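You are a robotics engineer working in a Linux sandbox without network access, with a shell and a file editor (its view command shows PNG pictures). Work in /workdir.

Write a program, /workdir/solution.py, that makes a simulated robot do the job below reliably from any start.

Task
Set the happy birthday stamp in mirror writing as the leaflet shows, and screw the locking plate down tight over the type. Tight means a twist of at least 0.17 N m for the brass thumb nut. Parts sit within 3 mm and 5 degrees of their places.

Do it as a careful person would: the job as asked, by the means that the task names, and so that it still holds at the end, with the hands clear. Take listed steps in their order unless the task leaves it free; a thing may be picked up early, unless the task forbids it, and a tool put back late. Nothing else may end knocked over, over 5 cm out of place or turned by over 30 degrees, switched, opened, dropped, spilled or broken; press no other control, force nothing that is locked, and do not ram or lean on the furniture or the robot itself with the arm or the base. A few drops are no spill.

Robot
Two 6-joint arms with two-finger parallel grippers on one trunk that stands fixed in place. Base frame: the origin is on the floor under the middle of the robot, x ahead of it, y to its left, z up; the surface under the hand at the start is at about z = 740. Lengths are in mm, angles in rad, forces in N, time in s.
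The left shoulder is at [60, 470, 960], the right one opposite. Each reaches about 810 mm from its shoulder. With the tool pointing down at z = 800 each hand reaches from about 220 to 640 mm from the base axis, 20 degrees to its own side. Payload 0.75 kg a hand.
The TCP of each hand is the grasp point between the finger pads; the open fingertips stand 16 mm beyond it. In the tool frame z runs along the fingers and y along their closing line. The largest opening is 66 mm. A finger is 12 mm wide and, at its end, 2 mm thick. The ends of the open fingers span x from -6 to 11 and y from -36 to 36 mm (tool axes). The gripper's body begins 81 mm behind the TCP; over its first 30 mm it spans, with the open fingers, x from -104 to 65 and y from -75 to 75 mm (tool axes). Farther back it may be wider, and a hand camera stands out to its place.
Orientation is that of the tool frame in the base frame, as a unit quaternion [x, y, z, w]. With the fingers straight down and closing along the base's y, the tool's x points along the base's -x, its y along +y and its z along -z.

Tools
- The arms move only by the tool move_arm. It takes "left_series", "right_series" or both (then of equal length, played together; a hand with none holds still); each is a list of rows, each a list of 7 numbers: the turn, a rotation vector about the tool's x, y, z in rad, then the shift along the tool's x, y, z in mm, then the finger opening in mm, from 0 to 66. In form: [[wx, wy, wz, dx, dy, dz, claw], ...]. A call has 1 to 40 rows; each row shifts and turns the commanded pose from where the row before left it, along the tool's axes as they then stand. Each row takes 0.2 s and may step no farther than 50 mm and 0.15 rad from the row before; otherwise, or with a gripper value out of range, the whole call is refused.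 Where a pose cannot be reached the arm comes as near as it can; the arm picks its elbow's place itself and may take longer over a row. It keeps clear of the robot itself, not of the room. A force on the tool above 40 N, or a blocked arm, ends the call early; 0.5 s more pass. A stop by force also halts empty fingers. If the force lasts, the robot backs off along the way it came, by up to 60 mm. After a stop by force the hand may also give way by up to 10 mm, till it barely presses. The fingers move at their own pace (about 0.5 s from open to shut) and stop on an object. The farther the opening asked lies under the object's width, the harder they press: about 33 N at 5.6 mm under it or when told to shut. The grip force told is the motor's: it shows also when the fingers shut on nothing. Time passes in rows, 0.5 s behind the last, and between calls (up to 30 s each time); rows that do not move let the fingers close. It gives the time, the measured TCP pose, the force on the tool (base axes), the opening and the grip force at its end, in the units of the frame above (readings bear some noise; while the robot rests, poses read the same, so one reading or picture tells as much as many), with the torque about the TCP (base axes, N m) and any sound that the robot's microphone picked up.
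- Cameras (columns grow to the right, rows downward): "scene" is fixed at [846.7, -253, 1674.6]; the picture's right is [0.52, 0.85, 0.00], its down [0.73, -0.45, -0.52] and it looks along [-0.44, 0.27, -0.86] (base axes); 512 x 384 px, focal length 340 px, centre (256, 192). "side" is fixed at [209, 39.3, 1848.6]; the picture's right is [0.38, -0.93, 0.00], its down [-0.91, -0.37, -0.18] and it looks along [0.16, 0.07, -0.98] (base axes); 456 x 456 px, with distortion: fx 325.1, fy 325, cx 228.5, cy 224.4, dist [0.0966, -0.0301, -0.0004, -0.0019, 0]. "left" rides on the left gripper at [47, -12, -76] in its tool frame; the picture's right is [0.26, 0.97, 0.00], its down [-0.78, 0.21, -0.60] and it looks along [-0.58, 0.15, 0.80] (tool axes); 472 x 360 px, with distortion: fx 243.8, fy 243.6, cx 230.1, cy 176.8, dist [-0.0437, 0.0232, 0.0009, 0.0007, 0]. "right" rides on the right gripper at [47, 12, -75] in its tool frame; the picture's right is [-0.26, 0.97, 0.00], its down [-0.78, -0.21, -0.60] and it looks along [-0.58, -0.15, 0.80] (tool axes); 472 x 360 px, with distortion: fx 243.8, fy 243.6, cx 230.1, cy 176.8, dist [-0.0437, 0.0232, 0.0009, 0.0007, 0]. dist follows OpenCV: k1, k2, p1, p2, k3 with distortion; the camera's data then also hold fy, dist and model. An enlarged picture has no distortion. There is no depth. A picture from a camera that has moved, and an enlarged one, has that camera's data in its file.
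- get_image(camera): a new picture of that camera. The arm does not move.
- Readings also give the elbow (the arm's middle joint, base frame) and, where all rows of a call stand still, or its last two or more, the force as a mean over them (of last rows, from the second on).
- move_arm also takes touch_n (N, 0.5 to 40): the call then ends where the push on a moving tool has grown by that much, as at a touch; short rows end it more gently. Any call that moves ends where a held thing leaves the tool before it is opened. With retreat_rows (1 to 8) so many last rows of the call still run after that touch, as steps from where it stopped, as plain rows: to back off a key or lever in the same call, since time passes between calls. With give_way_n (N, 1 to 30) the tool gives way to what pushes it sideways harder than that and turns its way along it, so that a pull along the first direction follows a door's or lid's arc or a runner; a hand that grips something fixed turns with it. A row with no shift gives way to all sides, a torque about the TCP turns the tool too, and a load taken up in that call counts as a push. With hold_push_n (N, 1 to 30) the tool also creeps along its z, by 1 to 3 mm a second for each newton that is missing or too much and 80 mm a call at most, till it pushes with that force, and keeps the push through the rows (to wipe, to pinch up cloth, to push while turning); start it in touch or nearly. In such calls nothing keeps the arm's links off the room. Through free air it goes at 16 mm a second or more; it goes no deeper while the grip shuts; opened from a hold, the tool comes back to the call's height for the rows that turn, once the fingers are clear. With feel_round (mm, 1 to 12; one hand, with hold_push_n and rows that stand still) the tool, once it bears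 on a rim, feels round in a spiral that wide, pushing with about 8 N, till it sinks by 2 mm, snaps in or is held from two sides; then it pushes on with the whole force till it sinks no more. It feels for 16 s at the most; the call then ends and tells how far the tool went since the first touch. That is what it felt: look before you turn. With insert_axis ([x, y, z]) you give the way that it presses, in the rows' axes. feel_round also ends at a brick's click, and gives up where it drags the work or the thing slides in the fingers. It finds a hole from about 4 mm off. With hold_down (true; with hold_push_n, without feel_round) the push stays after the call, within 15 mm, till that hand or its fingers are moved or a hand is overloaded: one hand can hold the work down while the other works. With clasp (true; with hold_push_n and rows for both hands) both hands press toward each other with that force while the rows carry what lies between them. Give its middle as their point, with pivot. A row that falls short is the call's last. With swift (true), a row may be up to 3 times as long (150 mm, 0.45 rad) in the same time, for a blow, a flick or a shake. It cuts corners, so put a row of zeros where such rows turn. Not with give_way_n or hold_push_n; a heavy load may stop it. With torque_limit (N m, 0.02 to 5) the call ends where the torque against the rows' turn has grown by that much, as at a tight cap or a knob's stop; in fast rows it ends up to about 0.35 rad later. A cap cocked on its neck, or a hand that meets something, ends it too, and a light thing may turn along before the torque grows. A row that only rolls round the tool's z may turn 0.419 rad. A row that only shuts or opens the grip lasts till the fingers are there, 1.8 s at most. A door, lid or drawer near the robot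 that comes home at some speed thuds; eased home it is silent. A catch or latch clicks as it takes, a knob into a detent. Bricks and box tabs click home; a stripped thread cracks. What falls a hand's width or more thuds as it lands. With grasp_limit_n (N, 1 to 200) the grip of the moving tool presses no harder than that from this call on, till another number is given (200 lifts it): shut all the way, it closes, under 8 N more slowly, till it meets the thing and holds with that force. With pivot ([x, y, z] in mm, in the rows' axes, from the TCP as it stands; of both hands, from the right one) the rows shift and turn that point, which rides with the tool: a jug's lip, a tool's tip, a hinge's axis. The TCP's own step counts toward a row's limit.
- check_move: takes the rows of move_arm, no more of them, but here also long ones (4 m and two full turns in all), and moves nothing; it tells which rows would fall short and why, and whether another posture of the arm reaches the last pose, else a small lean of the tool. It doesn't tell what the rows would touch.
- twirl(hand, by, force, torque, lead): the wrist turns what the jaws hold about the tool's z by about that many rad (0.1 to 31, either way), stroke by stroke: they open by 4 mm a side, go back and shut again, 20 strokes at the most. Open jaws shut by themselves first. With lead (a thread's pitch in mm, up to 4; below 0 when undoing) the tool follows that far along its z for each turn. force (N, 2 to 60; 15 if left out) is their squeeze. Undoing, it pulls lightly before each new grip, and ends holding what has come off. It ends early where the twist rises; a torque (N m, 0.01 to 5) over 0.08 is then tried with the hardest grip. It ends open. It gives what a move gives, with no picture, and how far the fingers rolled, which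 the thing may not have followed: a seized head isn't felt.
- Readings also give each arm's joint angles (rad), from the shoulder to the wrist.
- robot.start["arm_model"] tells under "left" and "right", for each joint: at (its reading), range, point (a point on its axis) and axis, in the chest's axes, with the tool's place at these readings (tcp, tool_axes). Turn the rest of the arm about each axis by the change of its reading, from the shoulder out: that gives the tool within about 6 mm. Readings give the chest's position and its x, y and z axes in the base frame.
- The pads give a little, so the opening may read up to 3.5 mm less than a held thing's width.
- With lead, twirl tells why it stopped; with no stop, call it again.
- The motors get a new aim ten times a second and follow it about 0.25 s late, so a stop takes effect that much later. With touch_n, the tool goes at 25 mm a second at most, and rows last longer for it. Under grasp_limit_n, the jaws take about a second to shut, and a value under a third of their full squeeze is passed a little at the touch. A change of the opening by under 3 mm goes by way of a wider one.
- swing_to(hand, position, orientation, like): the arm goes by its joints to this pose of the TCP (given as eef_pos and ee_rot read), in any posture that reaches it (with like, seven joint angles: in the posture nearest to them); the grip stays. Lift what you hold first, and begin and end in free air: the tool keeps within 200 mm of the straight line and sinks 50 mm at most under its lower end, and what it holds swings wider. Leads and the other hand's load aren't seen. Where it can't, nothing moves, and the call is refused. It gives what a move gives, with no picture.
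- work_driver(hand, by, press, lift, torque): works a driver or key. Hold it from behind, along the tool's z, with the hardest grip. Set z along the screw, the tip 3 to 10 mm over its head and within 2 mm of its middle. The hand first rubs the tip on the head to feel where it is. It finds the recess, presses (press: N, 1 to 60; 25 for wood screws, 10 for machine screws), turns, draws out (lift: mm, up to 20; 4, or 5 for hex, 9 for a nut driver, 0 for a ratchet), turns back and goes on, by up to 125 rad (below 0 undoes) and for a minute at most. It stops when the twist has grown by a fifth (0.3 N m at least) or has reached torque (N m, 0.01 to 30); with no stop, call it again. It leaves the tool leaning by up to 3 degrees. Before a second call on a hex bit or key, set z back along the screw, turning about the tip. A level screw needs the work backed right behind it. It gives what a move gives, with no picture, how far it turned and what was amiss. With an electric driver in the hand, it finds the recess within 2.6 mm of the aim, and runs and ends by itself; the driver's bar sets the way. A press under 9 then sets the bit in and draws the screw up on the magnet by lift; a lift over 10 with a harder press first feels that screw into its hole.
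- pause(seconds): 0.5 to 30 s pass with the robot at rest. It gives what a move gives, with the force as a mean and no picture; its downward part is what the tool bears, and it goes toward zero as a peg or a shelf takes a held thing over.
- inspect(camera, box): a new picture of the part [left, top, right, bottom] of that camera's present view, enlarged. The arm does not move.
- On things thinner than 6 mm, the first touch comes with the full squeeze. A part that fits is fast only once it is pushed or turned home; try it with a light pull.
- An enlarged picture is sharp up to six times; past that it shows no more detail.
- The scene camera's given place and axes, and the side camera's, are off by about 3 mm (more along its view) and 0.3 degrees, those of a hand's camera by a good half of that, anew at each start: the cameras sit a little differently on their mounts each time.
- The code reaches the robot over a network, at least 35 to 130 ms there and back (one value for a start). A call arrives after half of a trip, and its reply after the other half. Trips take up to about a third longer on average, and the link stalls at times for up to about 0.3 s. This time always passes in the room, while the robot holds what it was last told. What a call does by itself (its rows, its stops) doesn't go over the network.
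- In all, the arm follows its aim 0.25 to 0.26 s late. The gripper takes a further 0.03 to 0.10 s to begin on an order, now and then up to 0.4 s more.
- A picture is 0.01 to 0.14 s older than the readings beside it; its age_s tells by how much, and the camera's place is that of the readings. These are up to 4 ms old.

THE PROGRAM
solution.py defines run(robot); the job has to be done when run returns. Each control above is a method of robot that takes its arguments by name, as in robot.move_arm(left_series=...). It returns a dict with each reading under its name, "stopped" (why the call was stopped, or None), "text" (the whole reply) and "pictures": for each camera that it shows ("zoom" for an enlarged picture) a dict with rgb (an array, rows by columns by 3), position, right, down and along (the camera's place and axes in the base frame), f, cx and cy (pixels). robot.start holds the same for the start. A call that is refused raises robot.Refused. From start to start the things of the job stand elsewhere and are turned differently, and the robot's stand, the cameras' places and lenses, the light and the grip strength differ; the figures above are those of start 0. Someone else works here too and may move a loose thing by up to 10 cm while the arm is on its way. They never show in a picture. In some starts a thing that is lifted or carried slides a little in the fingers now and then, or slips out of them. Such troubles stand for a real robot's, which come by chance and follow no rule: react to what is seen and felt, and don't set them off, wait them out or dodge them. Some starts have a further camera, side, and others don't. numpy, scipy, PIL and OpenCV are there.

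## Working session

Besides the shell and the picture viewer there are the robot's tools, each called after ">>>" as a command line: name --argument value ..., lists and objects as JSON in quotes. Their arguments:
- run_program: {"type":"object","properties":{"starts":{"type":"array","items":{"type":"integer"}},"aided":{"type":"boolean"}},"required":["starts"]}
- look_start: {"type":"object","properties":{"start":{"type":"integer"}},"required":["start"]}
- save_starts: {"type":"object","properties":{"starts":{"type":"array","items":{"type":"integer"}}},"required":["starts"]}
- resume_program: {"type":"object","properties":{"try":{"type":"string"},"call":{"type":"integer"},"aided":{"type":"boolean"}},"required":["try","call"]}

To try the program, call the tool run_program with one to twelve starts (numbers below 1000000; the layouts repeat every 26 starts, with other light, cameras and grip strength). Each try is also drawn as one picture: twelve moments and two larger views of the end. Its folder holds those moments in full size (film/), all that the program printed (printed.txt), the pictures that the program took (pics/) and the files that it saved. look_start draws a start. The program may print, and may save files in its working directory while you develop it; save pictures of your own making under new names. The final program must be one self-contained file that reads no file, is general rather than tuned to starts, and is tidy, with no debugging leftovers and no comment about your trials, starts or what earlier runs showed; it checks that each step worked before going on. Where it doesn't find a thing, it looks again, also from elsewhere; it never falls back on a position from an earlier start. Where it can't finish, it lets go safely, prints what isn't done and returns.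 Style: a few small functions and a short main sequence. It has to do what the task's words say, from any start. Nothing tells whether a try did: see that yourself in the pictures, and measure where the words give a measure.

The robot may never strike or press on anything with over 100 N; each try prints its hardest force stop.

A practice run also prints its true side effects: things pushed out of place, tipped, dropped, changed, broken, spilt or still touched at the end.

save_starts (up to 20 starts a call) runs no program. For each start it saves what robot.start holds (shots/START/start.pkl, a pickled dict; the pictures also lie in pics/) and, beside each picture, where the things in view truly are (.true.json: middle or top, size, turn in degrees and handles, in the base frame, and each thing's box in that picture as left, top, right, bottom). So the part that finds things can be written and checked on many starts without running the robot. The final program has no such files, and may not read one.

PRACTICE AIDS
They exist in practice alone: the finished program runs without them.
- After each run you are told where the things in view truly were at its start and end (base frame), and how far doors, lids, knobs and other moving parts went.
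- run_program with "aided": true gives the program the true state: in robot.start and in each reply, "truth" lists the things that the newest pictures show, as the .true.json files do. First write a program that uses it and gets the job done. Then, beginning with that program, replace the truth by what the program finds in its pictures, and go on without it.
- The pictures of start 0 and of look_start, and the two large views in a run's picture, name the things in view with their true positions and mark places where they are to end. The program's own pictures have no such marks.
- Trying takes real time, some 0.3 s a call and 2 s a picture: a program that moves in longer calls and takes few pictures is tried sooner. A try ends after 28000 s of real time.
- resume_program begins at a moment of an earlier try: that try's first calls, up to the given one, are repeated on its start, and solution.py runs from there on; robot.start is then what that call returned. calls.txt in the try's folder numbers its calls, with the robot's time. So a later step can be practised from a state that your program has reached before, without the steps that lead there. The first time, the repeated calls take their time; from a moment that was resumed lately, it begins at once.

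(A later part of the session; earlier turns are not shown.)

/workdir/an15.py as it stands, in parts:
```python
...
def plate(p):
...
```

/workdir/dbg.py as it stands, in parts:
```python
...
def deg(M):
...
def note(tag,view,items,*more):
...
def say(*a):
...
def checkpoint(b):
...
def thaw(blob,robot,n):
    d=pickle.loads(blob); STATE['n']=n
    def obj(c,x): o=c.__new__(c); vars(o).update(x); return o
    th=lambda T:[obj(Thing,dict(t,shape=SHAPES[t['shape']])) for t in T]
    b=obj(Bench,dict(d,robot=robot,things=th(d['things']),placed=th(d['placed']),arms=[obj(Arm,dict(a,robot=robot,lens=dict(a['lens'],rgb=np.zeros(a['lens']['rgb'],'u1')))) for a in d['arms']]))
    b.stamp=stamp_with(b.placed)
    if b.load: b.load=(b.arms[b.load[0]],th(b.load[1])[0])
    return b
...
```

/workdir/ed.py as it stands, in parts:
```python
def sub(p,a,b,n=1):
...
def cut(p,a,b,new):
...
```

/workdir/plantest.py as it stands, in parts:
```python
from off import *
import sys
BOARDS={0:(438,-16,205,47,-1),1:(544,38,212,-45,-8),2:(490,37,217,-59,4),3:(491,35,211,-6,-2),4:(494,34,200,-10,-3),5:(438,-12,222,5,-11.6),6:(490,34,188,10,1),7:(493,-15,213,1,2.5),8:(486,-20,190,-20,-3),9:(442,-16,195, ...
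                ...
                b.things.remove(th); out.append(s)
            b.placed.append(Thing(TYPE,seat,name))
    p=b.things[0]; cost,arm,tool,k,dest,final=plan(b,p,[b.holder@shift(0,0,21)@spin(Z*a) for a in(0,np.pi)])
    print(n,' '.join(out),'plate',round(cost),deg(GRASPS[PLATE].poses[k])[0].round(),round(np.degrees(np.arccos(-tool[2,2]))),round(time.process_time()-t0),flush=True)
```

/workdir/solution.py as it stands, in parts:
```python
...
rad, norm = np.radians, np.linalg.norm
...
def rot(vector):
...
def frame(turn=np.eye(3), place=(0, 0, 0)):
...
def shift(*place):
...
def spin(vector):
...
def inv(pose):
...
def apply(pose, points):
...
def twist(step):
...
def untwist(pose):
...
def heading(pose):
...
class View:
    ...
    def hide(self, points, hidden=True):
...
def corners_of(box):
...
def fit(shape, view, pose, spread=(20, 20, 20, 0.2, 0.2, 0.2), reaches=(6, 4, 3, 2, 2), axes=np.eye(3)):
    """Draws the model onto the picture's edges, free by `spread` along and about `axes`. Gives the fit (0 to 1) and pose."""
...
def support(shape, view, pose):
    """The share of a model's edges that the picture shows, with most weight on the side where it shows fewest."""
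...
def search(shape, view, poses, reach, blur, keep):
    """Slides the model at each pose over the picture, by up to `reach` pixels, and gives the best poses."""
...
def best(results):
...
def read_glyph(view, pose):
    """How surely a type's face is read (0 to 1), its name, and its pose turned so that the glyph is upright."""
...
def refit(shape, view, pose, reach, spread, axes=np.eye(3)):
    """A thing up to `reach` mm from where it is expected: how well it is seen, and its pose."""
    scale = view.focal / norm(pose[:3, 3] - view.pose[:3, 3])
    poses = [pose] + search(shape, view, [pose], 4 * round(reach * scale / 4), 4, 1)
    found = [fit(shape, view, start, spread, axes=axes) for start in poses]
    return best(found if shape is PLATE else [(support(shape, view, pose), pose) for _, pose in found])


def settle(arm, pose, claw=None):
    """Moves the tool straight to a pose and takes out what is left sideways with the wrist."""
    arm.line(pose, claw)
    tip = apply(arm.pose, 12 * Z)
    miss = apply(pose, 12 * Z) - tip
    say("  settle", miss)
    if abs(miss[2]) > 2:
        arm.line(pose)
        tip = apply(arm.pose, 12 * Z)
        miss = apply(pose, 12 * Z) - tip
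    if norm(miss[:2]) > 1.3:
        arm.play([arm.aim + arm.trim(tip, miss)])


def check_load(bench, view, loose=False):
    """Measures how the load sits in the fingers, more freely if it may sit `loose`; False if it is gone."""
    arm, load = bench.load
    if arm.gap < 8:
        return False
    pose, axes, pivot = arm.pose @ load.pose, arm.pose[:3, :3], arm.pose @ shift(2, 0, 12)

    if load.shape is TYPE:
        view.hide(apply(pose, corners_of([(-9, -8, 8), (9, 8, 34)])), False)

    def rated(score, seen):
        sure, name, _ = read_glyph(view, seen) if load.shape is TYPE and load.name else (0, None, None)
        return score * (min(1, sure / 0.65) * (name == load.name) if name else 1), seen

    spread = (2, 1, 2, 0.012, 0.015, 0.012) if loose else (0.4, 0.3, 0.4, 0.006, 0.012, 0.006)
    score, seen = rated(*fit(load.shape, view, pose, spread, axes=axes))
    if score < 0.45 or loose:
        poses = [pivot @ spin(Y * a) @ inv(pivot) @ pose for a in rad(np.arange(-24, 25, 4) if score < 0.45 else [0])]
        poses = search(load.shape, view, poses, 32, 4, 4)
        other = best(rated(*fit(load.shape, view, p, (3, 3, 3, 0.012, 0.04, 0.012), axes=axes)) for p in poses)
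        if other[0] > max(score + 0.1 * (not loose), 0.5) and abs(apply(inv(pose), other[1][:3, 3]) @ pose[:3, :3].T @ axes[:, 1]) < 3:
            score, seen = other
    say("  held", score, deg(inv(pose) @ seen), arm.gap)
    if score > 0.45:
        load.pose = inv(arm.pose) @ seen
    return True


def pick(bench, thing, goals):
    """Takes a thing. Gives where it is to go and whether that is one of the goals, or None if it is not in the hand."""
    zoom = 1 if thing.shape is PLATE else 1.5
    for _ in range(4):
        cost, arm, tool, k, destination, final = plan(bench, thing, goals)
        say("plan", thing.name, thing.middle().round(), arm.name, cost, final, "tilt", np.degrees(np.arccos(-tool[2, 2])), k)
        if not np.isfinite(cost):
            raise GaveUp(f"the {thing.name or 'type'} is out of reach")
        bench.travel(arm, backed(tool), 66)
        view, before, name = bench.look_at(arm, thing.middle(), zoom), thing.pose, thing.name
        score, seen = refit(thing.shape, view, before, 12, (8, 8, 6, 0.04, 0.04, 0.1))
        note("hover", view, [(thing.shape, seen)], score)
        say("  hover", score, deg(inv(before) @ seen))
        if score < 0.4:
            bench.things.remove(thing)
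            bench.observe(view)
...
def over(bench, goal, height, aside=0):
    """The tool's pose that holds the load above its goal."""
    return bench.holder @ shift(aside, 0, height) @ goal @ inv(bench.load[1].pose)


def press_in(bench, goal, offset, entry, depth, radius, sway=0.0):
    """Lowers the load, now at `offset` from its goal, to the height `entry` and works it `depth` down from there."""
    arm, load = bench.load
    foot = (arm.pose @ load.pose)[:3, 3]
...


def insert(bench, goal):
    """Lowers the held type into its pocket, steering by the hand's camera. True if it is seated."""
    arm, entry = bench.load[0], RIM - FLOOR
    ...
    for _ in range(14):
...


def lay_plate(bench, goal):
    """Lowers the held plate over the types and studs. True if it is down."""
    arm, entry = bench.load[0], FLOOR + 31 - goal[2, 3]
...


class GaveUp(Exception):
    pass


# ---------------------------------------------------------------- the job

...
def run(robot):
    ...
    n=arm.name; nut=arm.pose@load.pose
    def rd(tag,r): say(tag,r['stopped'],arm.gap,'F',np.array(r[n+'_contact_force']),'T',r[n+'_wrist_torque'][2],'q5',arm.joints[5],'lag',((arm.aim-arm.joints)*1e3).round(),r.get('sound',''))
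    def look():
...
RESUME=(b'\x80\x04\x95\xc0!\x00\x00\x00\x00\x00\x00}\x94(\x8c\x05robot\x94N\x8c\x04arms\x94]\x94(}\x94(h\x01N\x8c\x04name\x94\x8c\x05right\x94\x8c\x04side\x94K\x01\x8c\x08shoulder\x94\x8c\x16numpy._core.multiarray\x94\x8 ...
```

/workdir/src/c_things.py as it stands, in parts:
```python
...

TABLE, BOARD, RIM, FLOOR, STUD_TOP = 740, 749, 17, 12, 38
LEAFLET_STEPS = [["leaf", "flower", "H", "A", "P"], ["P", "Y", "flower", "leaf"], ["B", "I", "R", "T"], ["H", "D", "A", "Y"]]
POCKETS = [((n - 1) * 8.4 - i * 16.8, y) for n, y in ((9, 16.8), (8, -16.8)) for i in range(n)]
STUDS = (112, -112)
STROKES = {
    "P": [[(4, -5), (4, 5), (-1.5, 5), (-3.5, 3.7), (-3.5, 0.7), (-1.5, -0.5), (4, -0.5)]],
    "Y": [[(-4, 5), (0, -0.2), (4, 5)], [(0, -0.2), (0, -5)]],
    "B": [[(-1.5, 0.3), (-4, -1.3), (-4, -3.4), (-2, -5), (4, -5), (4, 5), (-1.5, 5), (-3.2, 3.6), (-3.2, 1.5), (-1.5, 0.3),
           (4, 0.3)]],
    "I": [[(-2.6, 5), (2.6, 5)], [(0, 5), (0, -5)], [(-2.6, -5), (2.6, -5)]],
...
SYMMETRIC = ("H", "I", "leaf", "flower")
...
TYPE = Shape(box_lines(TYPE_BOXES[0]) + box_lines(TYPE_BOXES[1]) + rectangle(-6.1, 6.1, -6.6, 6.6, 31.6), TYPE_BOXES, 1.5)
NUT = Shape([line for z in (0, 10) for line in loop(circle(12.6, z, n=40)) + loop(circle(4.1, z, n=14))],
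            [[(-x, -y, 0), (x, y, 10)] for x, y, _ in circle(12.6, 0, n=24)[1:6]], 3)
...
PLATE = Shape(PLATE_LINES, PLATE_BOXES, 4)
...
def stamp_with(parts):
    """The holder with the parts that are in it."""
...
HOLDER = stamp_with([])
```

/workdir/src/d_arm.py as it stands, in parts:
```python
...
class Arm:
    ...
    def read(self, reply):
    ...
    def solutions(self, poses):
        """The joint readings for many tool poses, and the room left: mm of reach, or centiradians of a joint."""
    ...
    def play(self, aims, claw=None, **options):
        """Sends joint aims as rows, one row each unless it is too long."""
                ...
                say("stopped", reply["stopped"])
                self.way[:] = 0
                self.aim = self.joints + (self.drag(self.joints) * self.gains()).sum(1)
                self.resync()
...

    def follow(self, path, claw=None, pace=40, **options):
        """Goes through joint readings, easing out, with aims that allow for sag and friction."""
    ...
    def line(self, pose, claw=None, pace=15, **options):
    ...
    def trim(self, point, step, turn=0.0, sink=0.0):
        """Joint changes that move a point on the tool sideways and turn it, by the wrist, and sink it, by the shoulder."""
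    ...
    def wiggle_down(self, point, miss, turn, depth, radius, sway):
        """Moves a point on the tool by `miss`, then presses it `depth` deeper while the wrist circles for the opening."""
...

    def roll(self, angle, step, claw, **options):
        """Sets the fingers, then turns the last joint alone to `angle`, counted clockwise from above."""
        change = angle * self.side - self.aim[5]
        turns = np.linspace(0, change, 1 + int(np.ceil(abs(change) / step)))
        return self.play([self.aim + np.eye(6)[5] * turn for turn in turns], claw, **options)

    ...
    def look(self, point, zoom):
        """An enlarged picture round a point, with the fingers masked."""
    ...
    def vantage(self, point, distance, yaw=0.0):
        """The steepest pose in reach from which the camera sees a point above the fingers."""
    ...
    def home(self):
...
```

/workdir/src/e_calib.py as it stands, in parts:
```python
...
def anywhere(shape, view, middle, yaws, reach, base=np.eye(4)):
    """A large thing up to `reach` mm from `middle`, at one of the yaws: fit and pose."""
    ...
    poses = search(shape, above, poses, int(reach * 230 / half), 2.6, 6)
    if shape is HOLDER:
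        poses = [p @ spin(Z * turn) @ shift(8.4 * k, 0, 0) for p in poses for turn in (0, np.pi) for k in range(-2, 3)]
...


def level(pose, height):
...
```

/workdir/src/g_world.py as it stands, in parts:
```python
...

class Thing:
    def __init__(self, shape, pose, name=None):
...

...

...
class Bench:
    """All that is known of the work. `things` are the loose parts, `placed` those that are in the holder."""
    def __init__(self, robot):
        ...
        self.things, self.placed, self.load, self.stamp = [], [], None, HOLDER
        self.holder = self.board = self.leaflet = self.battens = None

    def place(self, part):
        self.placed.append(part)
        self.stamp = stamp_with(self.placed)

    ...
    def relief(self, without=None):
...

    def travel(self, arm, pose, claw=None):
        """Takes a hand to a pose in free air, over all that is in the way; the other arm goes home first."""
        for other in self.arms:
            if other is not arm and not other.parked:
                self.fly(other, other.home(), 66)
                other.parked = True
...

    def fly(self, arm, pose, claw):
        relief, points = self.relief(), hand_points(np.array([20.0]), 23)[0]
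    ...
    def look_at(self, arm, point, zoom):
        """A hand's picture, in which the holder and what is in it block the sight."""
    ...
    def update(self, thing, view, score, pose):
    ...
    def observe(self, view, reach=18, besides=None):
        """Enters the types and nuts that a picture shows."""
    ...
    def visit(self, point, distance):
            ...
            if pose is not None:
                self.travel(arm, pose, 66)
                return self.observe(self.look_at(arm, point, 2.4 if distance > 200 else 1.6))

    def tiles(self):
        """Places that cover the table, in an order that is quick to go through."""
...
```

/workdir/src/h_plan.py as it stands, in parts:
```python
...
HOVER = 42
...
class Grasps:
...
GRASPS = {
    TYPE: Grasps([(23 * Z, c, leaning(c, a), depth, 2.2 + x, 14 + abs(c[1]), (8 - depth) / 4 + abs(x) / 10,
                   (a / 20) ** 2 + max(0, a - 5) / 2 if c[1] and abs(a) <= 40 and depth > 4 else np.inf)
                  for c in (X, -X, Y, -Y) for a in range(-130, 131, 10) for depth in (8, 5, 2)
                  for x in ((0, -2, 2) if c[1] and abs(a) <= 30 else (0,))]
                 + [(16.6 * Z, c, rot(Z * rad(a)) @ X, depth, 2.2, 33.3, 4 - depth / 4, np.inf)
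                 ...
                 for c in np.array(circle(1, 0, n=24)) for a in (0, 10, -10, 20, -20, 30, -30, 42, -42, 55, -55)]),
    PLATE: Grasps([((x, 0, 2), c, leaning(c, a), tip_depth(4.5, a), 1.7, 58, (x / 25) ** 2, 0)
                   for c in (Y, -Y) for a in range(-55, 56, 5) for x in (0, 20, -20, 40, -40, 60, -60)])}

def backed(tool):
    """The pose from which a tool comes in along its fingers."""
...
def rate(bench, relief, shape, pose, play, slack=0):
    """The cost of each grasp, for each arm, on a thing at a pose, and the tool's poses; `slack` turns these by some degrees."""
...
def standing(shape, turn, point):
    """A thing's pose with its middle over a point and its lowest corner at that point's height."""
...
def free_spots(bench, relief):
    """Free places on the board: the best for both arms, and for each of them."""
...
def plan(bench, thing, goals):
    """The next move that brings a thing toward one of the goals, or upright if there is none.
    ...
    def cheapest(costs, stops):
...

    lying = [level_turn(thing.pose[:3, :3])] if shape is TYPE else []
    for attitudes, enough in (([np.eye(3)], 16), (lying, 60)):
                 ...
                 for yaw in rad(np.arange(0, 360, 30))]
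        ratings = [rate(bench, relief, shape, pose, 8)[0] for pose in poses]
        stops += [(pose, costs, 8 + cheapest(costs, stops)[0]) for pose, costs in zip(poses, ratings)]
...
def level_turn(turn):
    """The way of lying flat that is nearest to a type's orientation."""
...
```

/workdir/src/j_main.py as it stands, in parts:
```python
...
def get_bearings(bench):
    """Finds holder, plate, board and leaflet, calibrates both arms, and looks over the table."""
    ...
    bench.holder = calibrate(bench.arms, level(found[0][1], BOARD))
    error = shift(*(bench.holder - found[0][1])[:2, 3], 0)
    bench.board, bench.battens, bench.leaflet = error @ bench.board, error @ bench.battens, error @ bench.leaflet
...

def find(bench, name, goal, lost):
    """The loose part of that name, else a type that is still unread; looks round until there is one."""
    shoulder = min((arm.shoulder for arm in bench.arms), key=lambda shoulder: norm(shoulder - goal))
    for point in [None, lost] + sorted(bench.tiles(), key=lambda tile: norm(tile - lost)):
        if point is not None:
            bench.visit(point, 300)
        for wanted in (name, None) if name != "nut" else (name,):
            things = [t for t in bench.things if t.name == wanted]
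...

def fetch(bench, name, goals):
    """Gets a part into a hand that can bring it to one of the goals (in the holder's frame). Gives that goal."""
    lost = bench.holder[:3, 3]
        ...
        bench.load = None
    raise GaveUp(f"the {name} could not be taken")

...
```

```bash
cd /workdir
python - <<'E'
from ed import *
# arm: after a stop the commanded pose is the measured one
cut('d_arm.py','''                self.way[:] = 0
''','''                break''','''                self.aim, self.way = self.joints, np.zeros(6)
''')
sub('d_arm.py','''    def roll(self, angle, step, claw, **options):
        """Sets the fingers, then turns the last joint alone to `angle`, counted clockwise from above."""
        change = angle * self.side - self.aim[5]
''','''    def rolled(self):
        return self.aim[5] * self.side

    def roll(self, angle, step, claw, **options):
        """Sets the fingers, then turns the last joint alone to `angle`, counted clockwise from above."""
        change = (angle - self.rolled()) * self.side
''')
sub('e_calib.py','if shape is HOLDER:','if shape.signed.any():')
sub('g_world.py','self.fly(other, other.home(), 66)','self.fly(other, other.home())')
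sub('g_world.py','def fly(self, arm, pose, claw):','def fly(self, arm, pose, claw=None):')
sub('g_world.py','''    def tiles(self):''','''    def locate(self, shape, guess, name):
        """Looks from several sides for the holder or the plate, which is no longer where it was."""
        point = guess[:3, 3]
        for yaw, arm in itertools.product((0, 1.2, -1.2), sorted(self.arms, key=lambda arm: norm(arm.shoulder - point))):
            pose = arm.vantage(point, 320, yaw)
            if pose is not None:
                self.travel(arm, pose)
                view = arm.look(point, 1.2)
                score, seen = anywhere(shape, view, point, np.arange(0, 360, 2.5), 130)
                note("locate", view, [(shape, seen)], score)
                say("locate", name, score, deg(seen))
                if score > 0.35:
                    return fit(shape, view, seen, (6, 6, 6, 0.05, 0.05, 0.05))[1]
        raise GaveUp(f"the {name} is not to be seen")

    def tiles(self):''')
sub('g_world.py','self.travel(arm, pose, 66)\n                return self.observe','self.travel(arm, pose, 66)\n                return self.observe')
sub('g_world.py','class Thing:','''class GaveUp(Exception):
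    pass


class Thing:''')
# plate staging
sub('h_plan.py','''1.7, 58, (x / 25) ** 2, 0)
                   for c in (Y, -Y) for a in range(-55, 56, 5) for x in (0, 20, -20, 40, -40, 60, -60)])}''','''1.7, 58, 0, (x / 15) ** 2 if abs(x) < 50 else np.inf)
                   for c in (Y, -Y) for a in range(-55, 56, 5) for x in (0, 15, -15, 30, -30, 45, -45, 65, -65, 114, -114)])}''')
cut('h_plan.py','    lying = [','        ratings =','''    def waypoints():
        if shape is PLATE:
            yield [bench.battens @ shift(x, y, 0) @ spin(Z * yaw) for x, y, yaw in
                   itertools.product((-24, 0, 24), (-18, 0, 18), (-0.12, 0, 0.12))], 22
            return
        for turn, enough in [(np.eye(3), 16), (level_turn(thing.pose[:3, :3]), 60)][:1 + (shape is TYPE)]:
            yield [standing(shape, rot(Z * yaw) @ turn, spot) for spot in free_spots(bench, relief)
                   for yaw in rad(np.arange(0, 360, 30 if shape is TYPE else 360))], enough

    for poses, enough in waypoints():
        if stops and cheapest(here, stops)[0] < enough:
            break
''')
E
cat > src/i_skills.py <<'E'


# ---------------------------------------------------------------- taking and putting

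def refit(shape, view, pose, reach, spread):
    """A thing up to `reach` mm from where it is expected: how well it is seen, and its pose."""
    scale = view.focal / norm(pose[:3, 3] - view.pose[:3, 3])
    found = [fit(shape, view, start, spread) for start in [pose] + search(shape, view, [pose], 4 * round(reach * scale / 4), 4, 1)]
    return best(found if shape is PLATE else [(support(shape, view, pose), pose) for _, pose in found])


def settle(arm, pose, claw=None):
    """Moves the tool straight to a pose and takes out what is left sideways with the wrist."""
    for _ in range(2):
        arm.line(pose, claw)
        tip = apply(arm.pose, 12 * Z)
        miss = apply(pose, 12 * Z) - tip
        say("  settle", miss)
        if abs(miss[2]) < 2:
            break
    if norm(miss[:2]) > 1.3:
        arm.play([arm.aim + arm.trim(tip, miss)])


def check_load(bench, view, loose=False):
    """Measures how the load sits in the fingers, more freely if it may sit `loose`; False if it is gone."""
    arm, load = bench.load
    if arm.gap < 8:
        say("  GONE", arm.gap)
        bench.load = None
        return False
    pose, axes, pivot = arm.pose @ load.pose, arm.pose[:3, :3], arm.pose @ shift(2, 0, 12)
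    if load.shape is TYPE:
        view.hide(apply(pose, corners_of([(-9, -8, 8), (9, 8, 34)])), False)

    def rated(score, seen):
        sure, name, _ = read_glyph(view, seen) if load.shape is TYPE and load.name else (0, None, None)
        return score * (min(1, sure / 0.65) * (name == load.name) if name else 1), seen

    spread = (2, 1, 2, 0.012, 0.015, 0.012) if loose else (0.4, 0.3, 0.4, 0.006, 0.012, 0.006)
    score, seen = rated(*fit(load.shape, view, pose, spread, axes=axes))
    if score < 0.45 or loose:
        poses = [pivot @ spin(Y * a) @ inv(pivot) @ pose for a in rad(np.arange(-24, 25, 4) if score < 0.45 else [0])]
        poses = search(load.shape, view, poses, 32, 4, 4)
        other = best(rated(*fit(load.shape, view, p, (3, 3, 3, 0.012, 0.04, 0.012), axes=axes)) for p in poses)
        if other[0] > max(score + 0.1 * (not loose), 0.5) and abs((other[1] - pose)[:3, 3] @ axes[:, 1]) < 3:
            score, seen = other
    say("  held", score, deg(inv(pose) @ seen), arm.gap)
    if score > 0.4:
        load.pose = inv(arm.pose) @ seen
    return True


def look_again(bench, arm, thing, pose):
    """Checks from close by that a thing is at a pose, and enters it as it is seen. False if it is not there."""
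    view = bench.look_at(arm, apply(pose, thing.shape.middle), 1 if thing.shape is PLATE else 1.5)
    score, seen = refit(thing.shape, view, pose, 12, (8, 8, 6, 0.04, 0.04, 0.1))
    note("hover", view, [(thing.shape, seen)], score)
    say("  hover", score, deg(inv(pose) @ seen))
    bench.things = [other for other in bench.things if other is not thing]
    if score > 0.4:
        thing.score = 0
        bench.update(thing, view, score, seen)
    elif thing.shape is PLATE:
        thing.pose = bench.locate(PLATE, pose, "plate")
    else:
        bench.observe(view)
        return False
    bench.things.append(thing)
    return score > 0.4


def pick(bench, thing, goals):
    """Takes a thing. Gives where it is to go and whether that is one of the goals, or None if it is not in the hand."""
    for _ in range(4):
        cost, arm, tool, k, destination, final = plan(bench, thing, goals)
        say("plan", thing.name, thing.middle().round(), arm.name, cost, final, "tilt", np.degrees(np.arccos(-tool[2, 2])), k)
        if not np.isfinite(cost):
            raise GaveUp(f"the {thing.name or 'type'} is out of reach")
        bench.travel(arm, backed(tool), 66)
        before, name = thing.pose, thing.name
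        if not look_again(bench, arm, thing, before) or thing.name != name:
            return None
        change = untwist(inv(before) @ thing.pose)
        if norm(change[:3]) < 10 and norm(change[3:]) < 0.12:
            break
    tool, grasps, lying = thing.pose @ inv(before) @ tool, GRASPS[thing.shape], thing.pose
    width, grasp = grasps.widths[k], grasps.poses[k]
    if thing.shape is PLATE:
        settle(arm, shift(0, 0, 10) @ tool)
    settle(arm, tool, min(66, width + 19))
    arm.grip(0)
    if abs(arm.gap + 1 - width) > 2.5:
        say("  missed", arm.gap)
        arm.grip(min(66, width + 19))
        arm.line(backed(arm.pose))
        return None
    held, grip = inv(arm.pose) @ lying, apply(grasp, (2, 0, 10))
    turn = rot(np.cross(held[:3, :3] @ grasp[:3, 1], Y)) @ held[:3, :3]
    thing.pose, bench.load = frame(turn, apply(held, grip) * [1, 0, 1]) @ shift(*-grip), (arm, thing)
    if thing.shape is not PLATE or final:
        arm.line(shift(0, 0, HOVER) @ arm.pose)
        view = bench.look_at(arm, apply(arm.pose, 16 * Z), 1 if thing.shape is PLATE else 2)
        kept = check_load(bench, view, True)
        note("lifted", view, [(thing.shape, arm.pose @ thing.pose)])
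        if not kept:
            thing.pose = lying
            return None
    bench.things.remove(thing)
    return destination, final


def let_go(arm, play):
    """Opens the fingers by `play` a side and draws the hand back."""
    arm.grip(min(66, arm.gap + 2 * play + 1.2))
    arm.line(backed(arm.pose))


def put_down(bench, pose):
    """Sets the load down, or slides the plate on its battens, and looks how it lies."""
    arm, load = bench.load
    if load.shape is not PLATE or norm((arm.pose @ load.pose - pose)[:3, 3]) > 60:
        bench.travel(arm, shift(0, 0, HOVER) @ pose @ inv(load.pose))
        if not check_load(bench, bench.look_at(arm, apply(arm.pose, 16 * Z), 2)):
            return
    arm.line(shift(0, 0, 0 if load.shape is PLATE else -3) @ pose @ inv(load.pose), pace=12)
    say("  put", deg(inv(pose) @ arm.pose @ load.pose))
    load.pose, bench.load = pose, None
    let_go(arm, 8)
    arm.grip(66)
    look_again(bench, arm, load, pose)


# ---------------------------------------------------------------- fitting parts to the holder

def track_holder(bench, view, point, turns=(-1.5, 0, 1.5)):
    """Measures the holder anew, which may have shifted or turned a little about a point. False if it is not seen."""
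    poses = [shift(*point) @ spin(Z * turn) @ shift(*-point) @ bench.holder for turn in rad(turns)]
    poses = [bench.holder] + search(bench.stamp, view, poses, 28, 3, 2)
    score, holder = best(fit(bench.stamp, view, pose, (4, 4, 4, 0.008, 0.008, 0.03)) for pose in poses)
    say("  holder", score, deg(inv(bench.holder) @ holder))
    if score > 0.3:
        bench.holder = level(holder, holder[2, 3])
    return score > 0.3


def sight(bench, goal, zoom, loose=False):
    """Takes a picture and gives the load's pose relative to its goal, or None if the load or the holder is gone."""
    arm, load = bench.load
    view = bench.look_at(arm, apply(arm.pose, 30 * Z), zoom)
    if not check_load(bench, view, loose):
        return None
    pose = arm.pose @ load.pose
    view.blocks = [(pose, load.shape.boxes + [[-0.7], [0.7]])]
    seen = track_holder(bench, view, pose[:3, 3])
    say("   load", deg(inv(bench.holder @ goal) @ pose))
    note("sight", view, [(load.shape, pose), (bench.stamp, bench.holder)], 0, arm.name, arm.joints, arm.aim, goal)
    return untwist(inv(bench.holder @ goal) @ pose) if seen else None


def over(bench, goal, height, aside=0):
    """The tool's pose that holds the load above its goal."""
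    return bench.holder @ shift(aside, 0, height) @ goal @ inv(bench.load[1].pose)


def arrive(bench, goal, height, zoom, aside=0):
    """Brings the load above its goal and gives its offset from it; looks for the holder if that has been moved."""
    arm = bench.load[0]
    for _ in range(3):
        bench.travel(arm, over(bench, goal, height, aside))
        offset = sight(bench, goal, zoom, True)
        if offset is not None or not bench.load:
            return offset
        bench.holder = level(bench.locate(bench.stamp, bench.holder, "holder"), BOARD)
    return None


def press_in(bench, goal, offset, entry, depth, radius, sway=0.0):
    """Lowers the load, now at `offset` from its goal, to the height `entry` and works it `depth` down from there."""
    arm, load = bench.load
    foot = (arm.pose @ load.pose)[:3, 3]
    arm.wiggle_down(foot, apply(bench.holder @ goal, entry * Z) - foot, -offset[5] * (load.shape is not NUT), depth, radius, sway)


def insert(bench, goal):
    """Lowers the held type into its pocket, steering by the hand's camera. True if it is seated."""
    arm, entry, pressed = bench.load[0], RIM - FLOOR, 0
    aside = 3 * np.sign([goal[0, 3] - t.pose[0, 3] for t in bench.placed if norm(t.pose[:3, 3] - goal[:3, 3]) < 20]).sum()
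    offset = arrive(bench, goal, HOVER + 2, 1.4, aside)
    for _ in range(14):
        if offset is None:
            return False
        if offset[2] < 2 and norm(offset[:2]) < 2:
            return True
        if offset[2] > entry + 7 or norm(offset[:2]) > 4.5 or pressed % 2:
            if offset[2] < entry + 3:
                arm.line(over(bench, goal, entry + 14, aside / 2))
            arm.line(over(bench, goal, entry + 3.5, aside / 3))
            pressed += pressed % 2
        else:
            press_in(bench, goal, offset, entry, 5, 2.4 + 0.2 * pressed, 0.004 * pressed)
            pressed += 1
        offset = sight(bench, goal, 1.7)
    return False


def lay_plate(bench, goal):
    """Lowers the held plate over the types and studs. True if it is down."""
    arm, entry = bench.load[0], FLOOR + 31 - goal[2, 3]
    offset = arrive(bench, goal, HOVER, 1.1)
    for _ in range(14):
        if offset is None:
            return False
        if offset[2] < 3:
            return True
        if offset[2] < entry - 6:
            press_in(bench, goal, offset, offset[2] - 2, offset[2] - 1, 1.5, 0.01)
        elif offset[2] > entry + 9 or norm(offset[:2]) > 4 or abs(offset[5]) > 0.03:
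            arm.line(over(bench, goal, entry + 6))
        else:
            press_in(bench, goal, offset, entry, 9, 2, 0.015)
        offset = sight(bench, goal, 1.1)
    return False


def start_nut(bench, goal):
    """Puts the held nut on a stud. True if it has slipped over the stud's end."""
    arm, pressed = bench.load[0], 0
    offset = arrive(bench, goal, 25, 1.3)
    for _ in range(12):
        if offset is None:
            return False
        if offset[2] < -3 and norm(offset[:2]) < 3:
            return True
        if offset[2] > 7 or norm(offset[:2]) > 4 or pressed % 2:
            if offset[2] < 3:
                arm.line(shift(0, 0, 14) @ arm.pose)
            arm.line(over(bench, goal, 4))
            pressed += pressed % 2
        else:
            press_in(bench, goal, offset, 0, 5, 1.8 + 0.2 * pressed)
            pressed += 1
        offset = sight(bench, goal, 1.3)
    return False


# ---------------------------------------------------------------- screwing

def see_nut(bench, arm, x, height):
    """Looks at the nut on the stud at `x`, expected at a height. Gives its pose, or None if it is not there."""
    stud = bench.holder @ shift(x, 0, height)
    view = arm.look(stud[:3, 3], 1.3)
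    view.blocks = [(stud, NUT.boxes)]
    track_holder(bench, view, stud[:3, 3], np.arange(-12, 12.1, 2))
    view.blocks = []
    score, nut = refit(NUT, view, bench.holder @ shift(x, 0, height), 5, (3, 3, 3, 0.02, 0.02, 0.01))
    note("nut", view, [(NUT, nut), (bench.stamp, bench.holder)], score)
    say("  nut", score, deg(inv(bench.holder) @ nut), deg(inv(arm.pose) @ nut)[:3])
    return nut if score > 0.3 and norm((nut - bench.holder @ shift(x, 0, 0))[:2, 3]) < 4 else None


def run_down(bench, arm, x):
    """Spins the nut down its stud, nearly a turn at a stroke. True if it has met the plate."""
    height, met = STUD_TOP - 6, False
    arm.roll(2.75, 0.4, 0, torque_limit=0.08)
    for _ in range(18):
        arm.roll(-2.75, 0.4, 38)
        nut = see_nut(bench, arm, x, height)
        if nut is None:
            return False
        height = (inv(bench.holder) @ nut)[2, 3]
        if met and height < NUT_SEAT + 1.8:
            return True
        tip = apply(arm.pose, 12 * Z)
        miss = apply(nut, 5.5 * Z) - tip
        arm.play([arm.aim + arm.trim(tip, miss * (norm(miss[:2]) > 1.2), 0, np.clip(1 - miss[2], 0, 4) * (miss[2] < 0))])
        met = arm.roll(2.75, 0.4 if height > NUT_SEAT + 3 else 0.145, 0, torque_limit=0.07)["stopped"]
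        if met:
            arm.follow([arm.joints], 38)
    return False


def grip_stud(bench, arm, x, upright):
    """Takes hold of a stud or the nut on it; if `upright`, with the tool vertical and its slim side toward the other stud."""
    pose, grasps = shift(x, 0, NUT_SEAT + 0.5 + 3 * (not upright)), GRASPS[NUT]
    costs, tools = rate(bench, bench.relief(), NUT, bench.holder @ pose, 8)
    costs = costs[bench.arms.index(arm)]
    if upright:
        costs += 10 * grasps.final + 100 * np.sign(x) * grasps.poses[:, 0, 0]
    k = np.argmin(costs)
    if not np.isfinite(costs[k]):
        raise GaveUp("a stud is out of reach")
    bench.fly(arm, backed(tools[k]), 66)
    if not track_holder(bench, arm.look(apply(bench.holder, pose[:3, 3]), 1.1), tools[k][:3, 3], np.arange(-6, 6.1, 2)):
        return False
    settle(arm, bench.holder @ pose @ grasps.poses[k], 42)
    arm.grip(0)
    say("  stud", arm.name, arm.gap, arm.rolled(), k)
    return arm.gap > 3


def tighten(arm):
    """Turns the gripped nut in small steps until the wrist feels enough twist. True if it is tight."""
    middle, twists = np.clip(arm.rolled(), -2.6, 2.6), [0, 0, 0, 0]
    for _ in range(120):
        if arm.rolled() > middle + 0.33:
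            arm.roll(middle - 0.35, 0.4, 36)
            arm.grip(0)
        reply = arm.roll(arm.rolled() + (0.05 if max(twists[-2:]) > 0.11 else 0.12), 0.06, 0)
        twists.append(reply[arm.name + "_wrist_torque"][2])
        if min(twists[-2:]) > FIRM or min(twists[-4:]) > LEAST:
            say("  twists", np.array(twists))
            return True
    say("  twists", np.array(twists))
    return False
E
cat > /tmp/job.py <<'E'
def fetch(bench, name, goals):
    """Gets a part into a hand that can bring it to one of the goals (in the holder's frame). Gives that goal."""
    for _ in range(14):
        thing = find(bench, name, apply(bench.holder, goals[0][:3, 3]))
        bench.lost = thing.middle()
        move = pick(bench, thing, [bench.holder @ goal for goal in goals] if thing.name else [])
        if move and move[1]:
            return inv(bench.holder) @ move[0]
        if move:
            bench.lost = move[0][:3, 3]
            put_down(bench, move[0])
    raise GaveUp(f"the {name} could not be taken")


def set_aside(bench):
    """Lifts the load off the holder and puts it down on a free place."""
    arm, load = bench.load
    arm.line(shift(0, 0, HOVER) @ arm.pose)
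    pose = arm.pose @ load.pose
    if load.shape is PLATE:
        poses = [bench.battens @ spin(Z * turn) for turn in (0, np.pi)]
    else:
        poses = [standing(load.shape, rot(Z * (heading(pose) + turn)), spot)
                 for spot in free_spots(bench, bench.relief()) for turn in (0, 0.8, -0.8)]
    room = arm.solutions(np.array(poses) @ inv(load.pose))[1]
    put_down(bench, poses[np.argmax(np.minimum(room, 20))])


def is_seated(bench, arm, part, goal):
    """Looks at a part that the hand has just let go of. If it is not in its place, it counts as loose again."""
    view = bench.look_at(arm, apply(bench.holder @ goal, 16 * Z), 1 if part.shape is PLATE else 1.5)
    score, seen = refit(part.shape, view, bench.holder @ goal, 3, (3, 3, 3, 0.03, 0.03, 0.03))
    offset = untwist(inv(bench.holder @ goal) @ seen)
    note("set", view, [(part.shape, seen)], score)
    say("SET", part.name, score, deg(inv(bench.holder @ goal) @ seen), read_glyph(view, seen)[:2] if part.shape is TYPE else "")
    return True


def mount(bench, name, goals, lower, drop=0):
    """Brings a part to one of its goals by `lower`, and lets it go there. Gives the arm that did it."""
    for _ in range(5):
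        goal = fetch(bench, name, goals)
        arm, part = bench.load
        if lower(bench, goal):
            bench.load = None
            if part.shape is NUT:
                done = run_down(bench, arm, goal[0, 3])
                let_go(arm, 3)
            else:
                let_go(arm, 5.5)
                done = is_seated(bench, arm, part, shift(0, 0, -drop) @ goal)
            if done:
                return bench.place(Thing(part.shape, shift(0, 0, -drop) @ goals[0], name))
        bench.lost = arm.pose[:3, 3] * [1, 1, 0] + BOARD * Z
        if bench.load:
            set_aside(bench)
    raise GaveUp(f"the {name} would not go into its place")


def turned(pose, count):
    return [pose @ spin(Z * 2 * np.pi * k / count) for k in range(count)]


def set_types(bench):
    pockets = iter(POCKETS)
    for step in LEAFLET_STEPS:
        for name, pocket in sorted(zip(step, pockets), key=lambda pair: abs(pair[1][0])):
            if not any(norm(t.pose[:2, 3] - pocket) < 1 for t in bench.placed):
                checkpoint(bench)
                mount(bench, name, turned(shift(*pocket, FLOOR), 2 if name in SYMMETRIC else 1), insert)


def studs(bench):
    """Each arm with the stud on its side."""
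    return list(zip(bench.arms, sorted(STUDS, key=lambda x: apply(bench.holder, x * X)[1])))


def draw_near(bench):
    """Slides each end of the holder toward the robot until the hand on that side can stand upright over its stud."""
    for arm, x in studs(bench) * 3:
        span = (apply(bench.holder, x * X) - arm.shoulder)[:2]
        if norm(span) > 591:
            bench.park(arm)
            if grip_stud(bench, arm, x, False):
                arm.line(shift(np.sqrt(584 ** 2 - span[1] ** 2) - span[0], 0, 0) @ arm.pose, pace=8)
                stud = apply(arm.pose, (0, 0, 12)) - apply(bench.holder, -x * X)
                bench.holder = bench.holder @ shift(-x, 0, 0) @ spin(Z * (np.arctan(stud[1] / stud[0]) - heading(bench.holder) + np.pi / 2) % np.pi - np.pi / 2) @ shift(x, 0, 0)
            let_go(arm, 15)


def screw_down(bench):
    for x in STUDS:
        checkpoint(bench)
        mount(bench, "nut", turned(shift(x, 0, STUD_TOP), 12), start_nut, STUD_TOP - NUT_SEAT)
    checkpoint(bench)
    for arm, x in studs(bench):
        if not grip_stud(bench, arm, x, True):
            raise GaveUp("a nut could not be gripped")
    tight = [tighten(arm) for arm in bench.arms]
    for arm in bench.arms:
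        arm.grip(42)
    for arm in bench.arms:
        arm.line(backed(arm.pose))
    if not all(tight):
        raise GaveUp("a nut is not tight")
E
python - <<'E'
from ed import *
cut('j_main.py','def fetch(','',open('/tmp/job.py').read())
sub('j_main.py','def find(bench, name, goal, lost):','def find(bench, name, goal):')
sub('j_main.py','[None, lost] + sorted(bench.tiles(), key=lambda tile: norm(tile - lost))','[None, bench.lost] + sorted(bench.tiles(), key=lambda tile: norm(tile - bench.lost))')
sub('j_main.py','''        for wanted in (name, None) if name != "nut" else (name,):''','''        for wanted in (name, None) if name in STROKES else (name,):''')
sub('j_main.py','''    for point in [None, bench.lost]''','''    if name == "plate" and not any(thing.shape is PLATE for thing in bench.things):
        bench.things.append(Thing(PLATE, bench.locate(PLATE, shift(*bench.lost), name), name))
    for point in [None, bench.lost]''')
sub('g_world.py','self.leaflet = self.battens = None','self.leaflet = self.battens = self.lost = None')
sub('g_world.py','self.stamp = stamp_with(self.placed)','self.stamp = stamp_with([part for part in self.placed if part.shape is not NUT])')
cut('g_world.py','    def travel(','    def fly(','''    def park(self, but=None):
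        for arm in self.arms:
            if arm is not but and not arm.parked:
                self.fly(arm, arm.home())
                arm.parked = True

    def travel(self, arm, pose, claw=None):
        """Takes a hand to a pose in free air; the other arm goes home first."""
        self.park(arm)
        return self.fly(arm, pose, claw)

''')
sub('g_world.py','''claw=None):
        relief, points''','''claw=None):
        """Moves an arm by its joints, lifted over all that is in the way."""
        relief, points''')
sub('c_things.py','TABLE, BOARD, RIM, FLOOR, STUD_TOP = 740, 749, 17, 12, 38','TABLE, BOARD, RIM, FLOOR, NUT_SEAT, STUD_TOP = 740, 749, 17, 12, 22, 38\nLEAST, FIRM = 0.26, 0.31        # N m as the wrist reads them, friction included: tight if held for long, or if held at all')
cut('j_main.py','                stud = apply(arm.pose, (0, 0, 12))','def screw_down','''                pivot = bench.holder @ shift(-x, 0, 0)
                stud = apply(inv(pivot) @ arm.pose, 12 * Z)
                bench.holder = pivot @ spin(Z * np.arctan(stud[1] / stud[0])) @ shift(x, 0, 0)
            let_go(arm, 15)
            stud = apply(bench.holder, x * X)
            if not track_holder(bench, arm.look(stud, 1.1), stud, np.arange(-6, 6.1, 2)):
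                bench.holder = level(bench.locate(bench.stamp, bench.holder, "holder"), BOARD)


''')
sub('j_main.py','''def screw_down(bench):
''','''def screw_down(bench):
    draw_near(bench)
''')
sub('j_main.py','''    error = shift''','''    bench.lost = bench.holder[:3, 3]
    error = shift''')
E
sed -i 's/b.stamp=stamp_with(b.placed)/b.stamp=stamp_with([p for p in b.placed if p.shape is not NUT]); b.lost=d.get("lost",b.holder[:3,3])/' dbg.py
cat > main.py <<'E'
@dev
def run(robot):
    if RESUME: bench=thaw(RESUME[0],robot,RESUME[1])
    else:
        bench=Bench(robot); get_bearings(bench)
    if not SKIP: set_types(bench)
    checkpoint(bench)
    mount(bench,"plate",turned(shift(0,0,FLOOR+9),2),lay_plate,3)
    screw_down(bench)
    bench.park()
SKIP=False
E
cp main.py main_std.py; sed -i 's/^SKIP=False/SKIP=True; FIRM=LEAST=.45/' main.py; sed -i 's/for _ in range(120):/for _ in range(30):/' src/i_skills.py; ./mk.sh 018 83; sed -i 's/for _ in range(30):/for _ in range(120):/' src/i_skills.py
cat > lint.py <<'E'
import ast,builtins,sys
t=ast.parse(open('solution.py').read()); names=set(dir(builtins))
for n in ast.walk(t):
    if isinstance(n,(ast.FunctionDef,ast.ClassDef)): names.add(n.name)
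    elif isinstance(n,ast.Name) and isinstance(n.ctx,ast.Store): names.add(n.id)
    elif isinstance(n,ast.arg): names.add(n.arg)
    elif isinstance(n,ast.alias): names.add((n.asname or n.name).split('.')[0])
    elif isinstance(n,ast.ExceptHandler) and n.name: names.add(n.name)
print('undefined',{n.id for n in ast.walk(t) if isinstance(n,ast.Name) and n.id not in names})
E
python lint.py
python - <<'E'
import re
s=open('plantest.py').read()
s=s.replace("b.placed.append(Thing(TYPE,seat,name))","b.place(Thing(TYPE,seat,name))")
s=s[:s.index("    p=b.things[0]")]+'''    p=b.things[0]; s=''
    for it in range(4):
        cost,arm,tool,k,dest,final=plan(b,p,[b.holder@shift(0,0,21)@spin(Z*a) for a in(0,np.pi)])
        s+=f" {arm.name[0]}{cost:.0f} x{GRASPS[PLATE].poses[k][0,3]:.0f}/{np.degrees(np.arccos(-tool[2,2])):.0f}"
        if final: break
        s+=str(deg(inv(b.battens)@dest)[[0,1,5]]); p.pose=dest
    print(n,' '.join(out),'plate',s,round(time.process_time()-t0),flush=True)
'''
s=s.replace("            if T:","            if T and not os.environ.get('P'):").replace("import sys","import sys,os").replace("            b.place(","            elif T: b.things.remove(T[0])\n            b.place(")
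open('plantest.py','w').write(s)
E
P=1 python plantest.py 0 1 10 11 12 13 14 15 16 17 18 19
```

```text
undefined set()
0  plate  r7 x24/30 1
1  plate  l38 x-122/40[-24.   -18.     6.88] l12 x-26/40 0
10  plate  r12 x26/40 0
11  plate  l12 x-26/40 0
12  plate  r17 x25/45 0
13  plate  r12 x26/40 1
14  plate  r12 x26/40 0
15  plate  r16 x25/45 0
16  plate  r7 x24/30 0
17  plate  l8 x-9/30 0
18  plate  l12 x-23/40 0
19  plate  l8 x-9/30 0
```

```bash
cd /workdir && ls && wc -l src/*.py dbg.py main.py main_std.py && cat main.py && cat mk.sh
```

```text
an1.py
an10.py
an11.py
an12.py
an13.py
an14.py
an15.py
an16.py
an17.py
an18.py
an19.py
an2.py
an20.py
an21.py
an22.py
an23.py
an24.py
an25.py
an26.py
an27.py
an3.py
an4.py
an5.py
an6.py
an7.py
an8.py
an9.py
bposes.pkl
cal.pkl
dbg.py
dev.py
ed.py
lg.sh
lib
lint.py
main.py
main_std.py
mk.sh
mock.py
mont.py
o1.txt
o2.txt
off.py
pics
plantest.py
res18_1.pkl
res18_26.pkl
res18_29.pkl
res18_36.pkl
res18_38.pkl
res18_41.pkl
res18_42.pkl
runs
sh.py
shots
solution.py
src
start0
v
   54 src/a_geom.py
  228 src/b_vision.py
   55 src/c_things.py
  184 src/d_arm.py
   83 src/e_calib.py
   55 src/f_find.py
  151 src/g_world.py
  131 src/h_plan.py
  315 src/i_skills.py
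  156 src/j_main.py
   55 dbg.py
   11 main.py
   11 main_std.py
 1489 total
@dev
def run(robot):
    if RESUME: bench=thaw(RESUME[0],robot,RESUME[1])
    else:
        bench=Bench(robot); get_bearings(bench)
    if not SKIP: set_types(bench)
    checkpoint(bench)
    mount(bench,"plate",turned(shift(0,0,FLOOR+9),2),lay_plate,3)
    screw_down(bench)
    bench.park()
SKIP=True; FIRM=LEAST=.45
#!/bin/sh
# mk.sh [run call]: dev build, optionally resuming from a checkpoint
cd /workdir; cat src/*.py dbg.py main.py > solution.py
if [ -n "$1" ]; then python -c "
import pickle,glob;P=pickle.load(open(glob.glob('runs/$1*')[0]+'/points.pkl','rb'));print('RESUME=(%r,%d)'%(P[$2],$2))" >> solution.py; else echo "RESUME=None" >> solution.py; fi
python -c "import solution"
```

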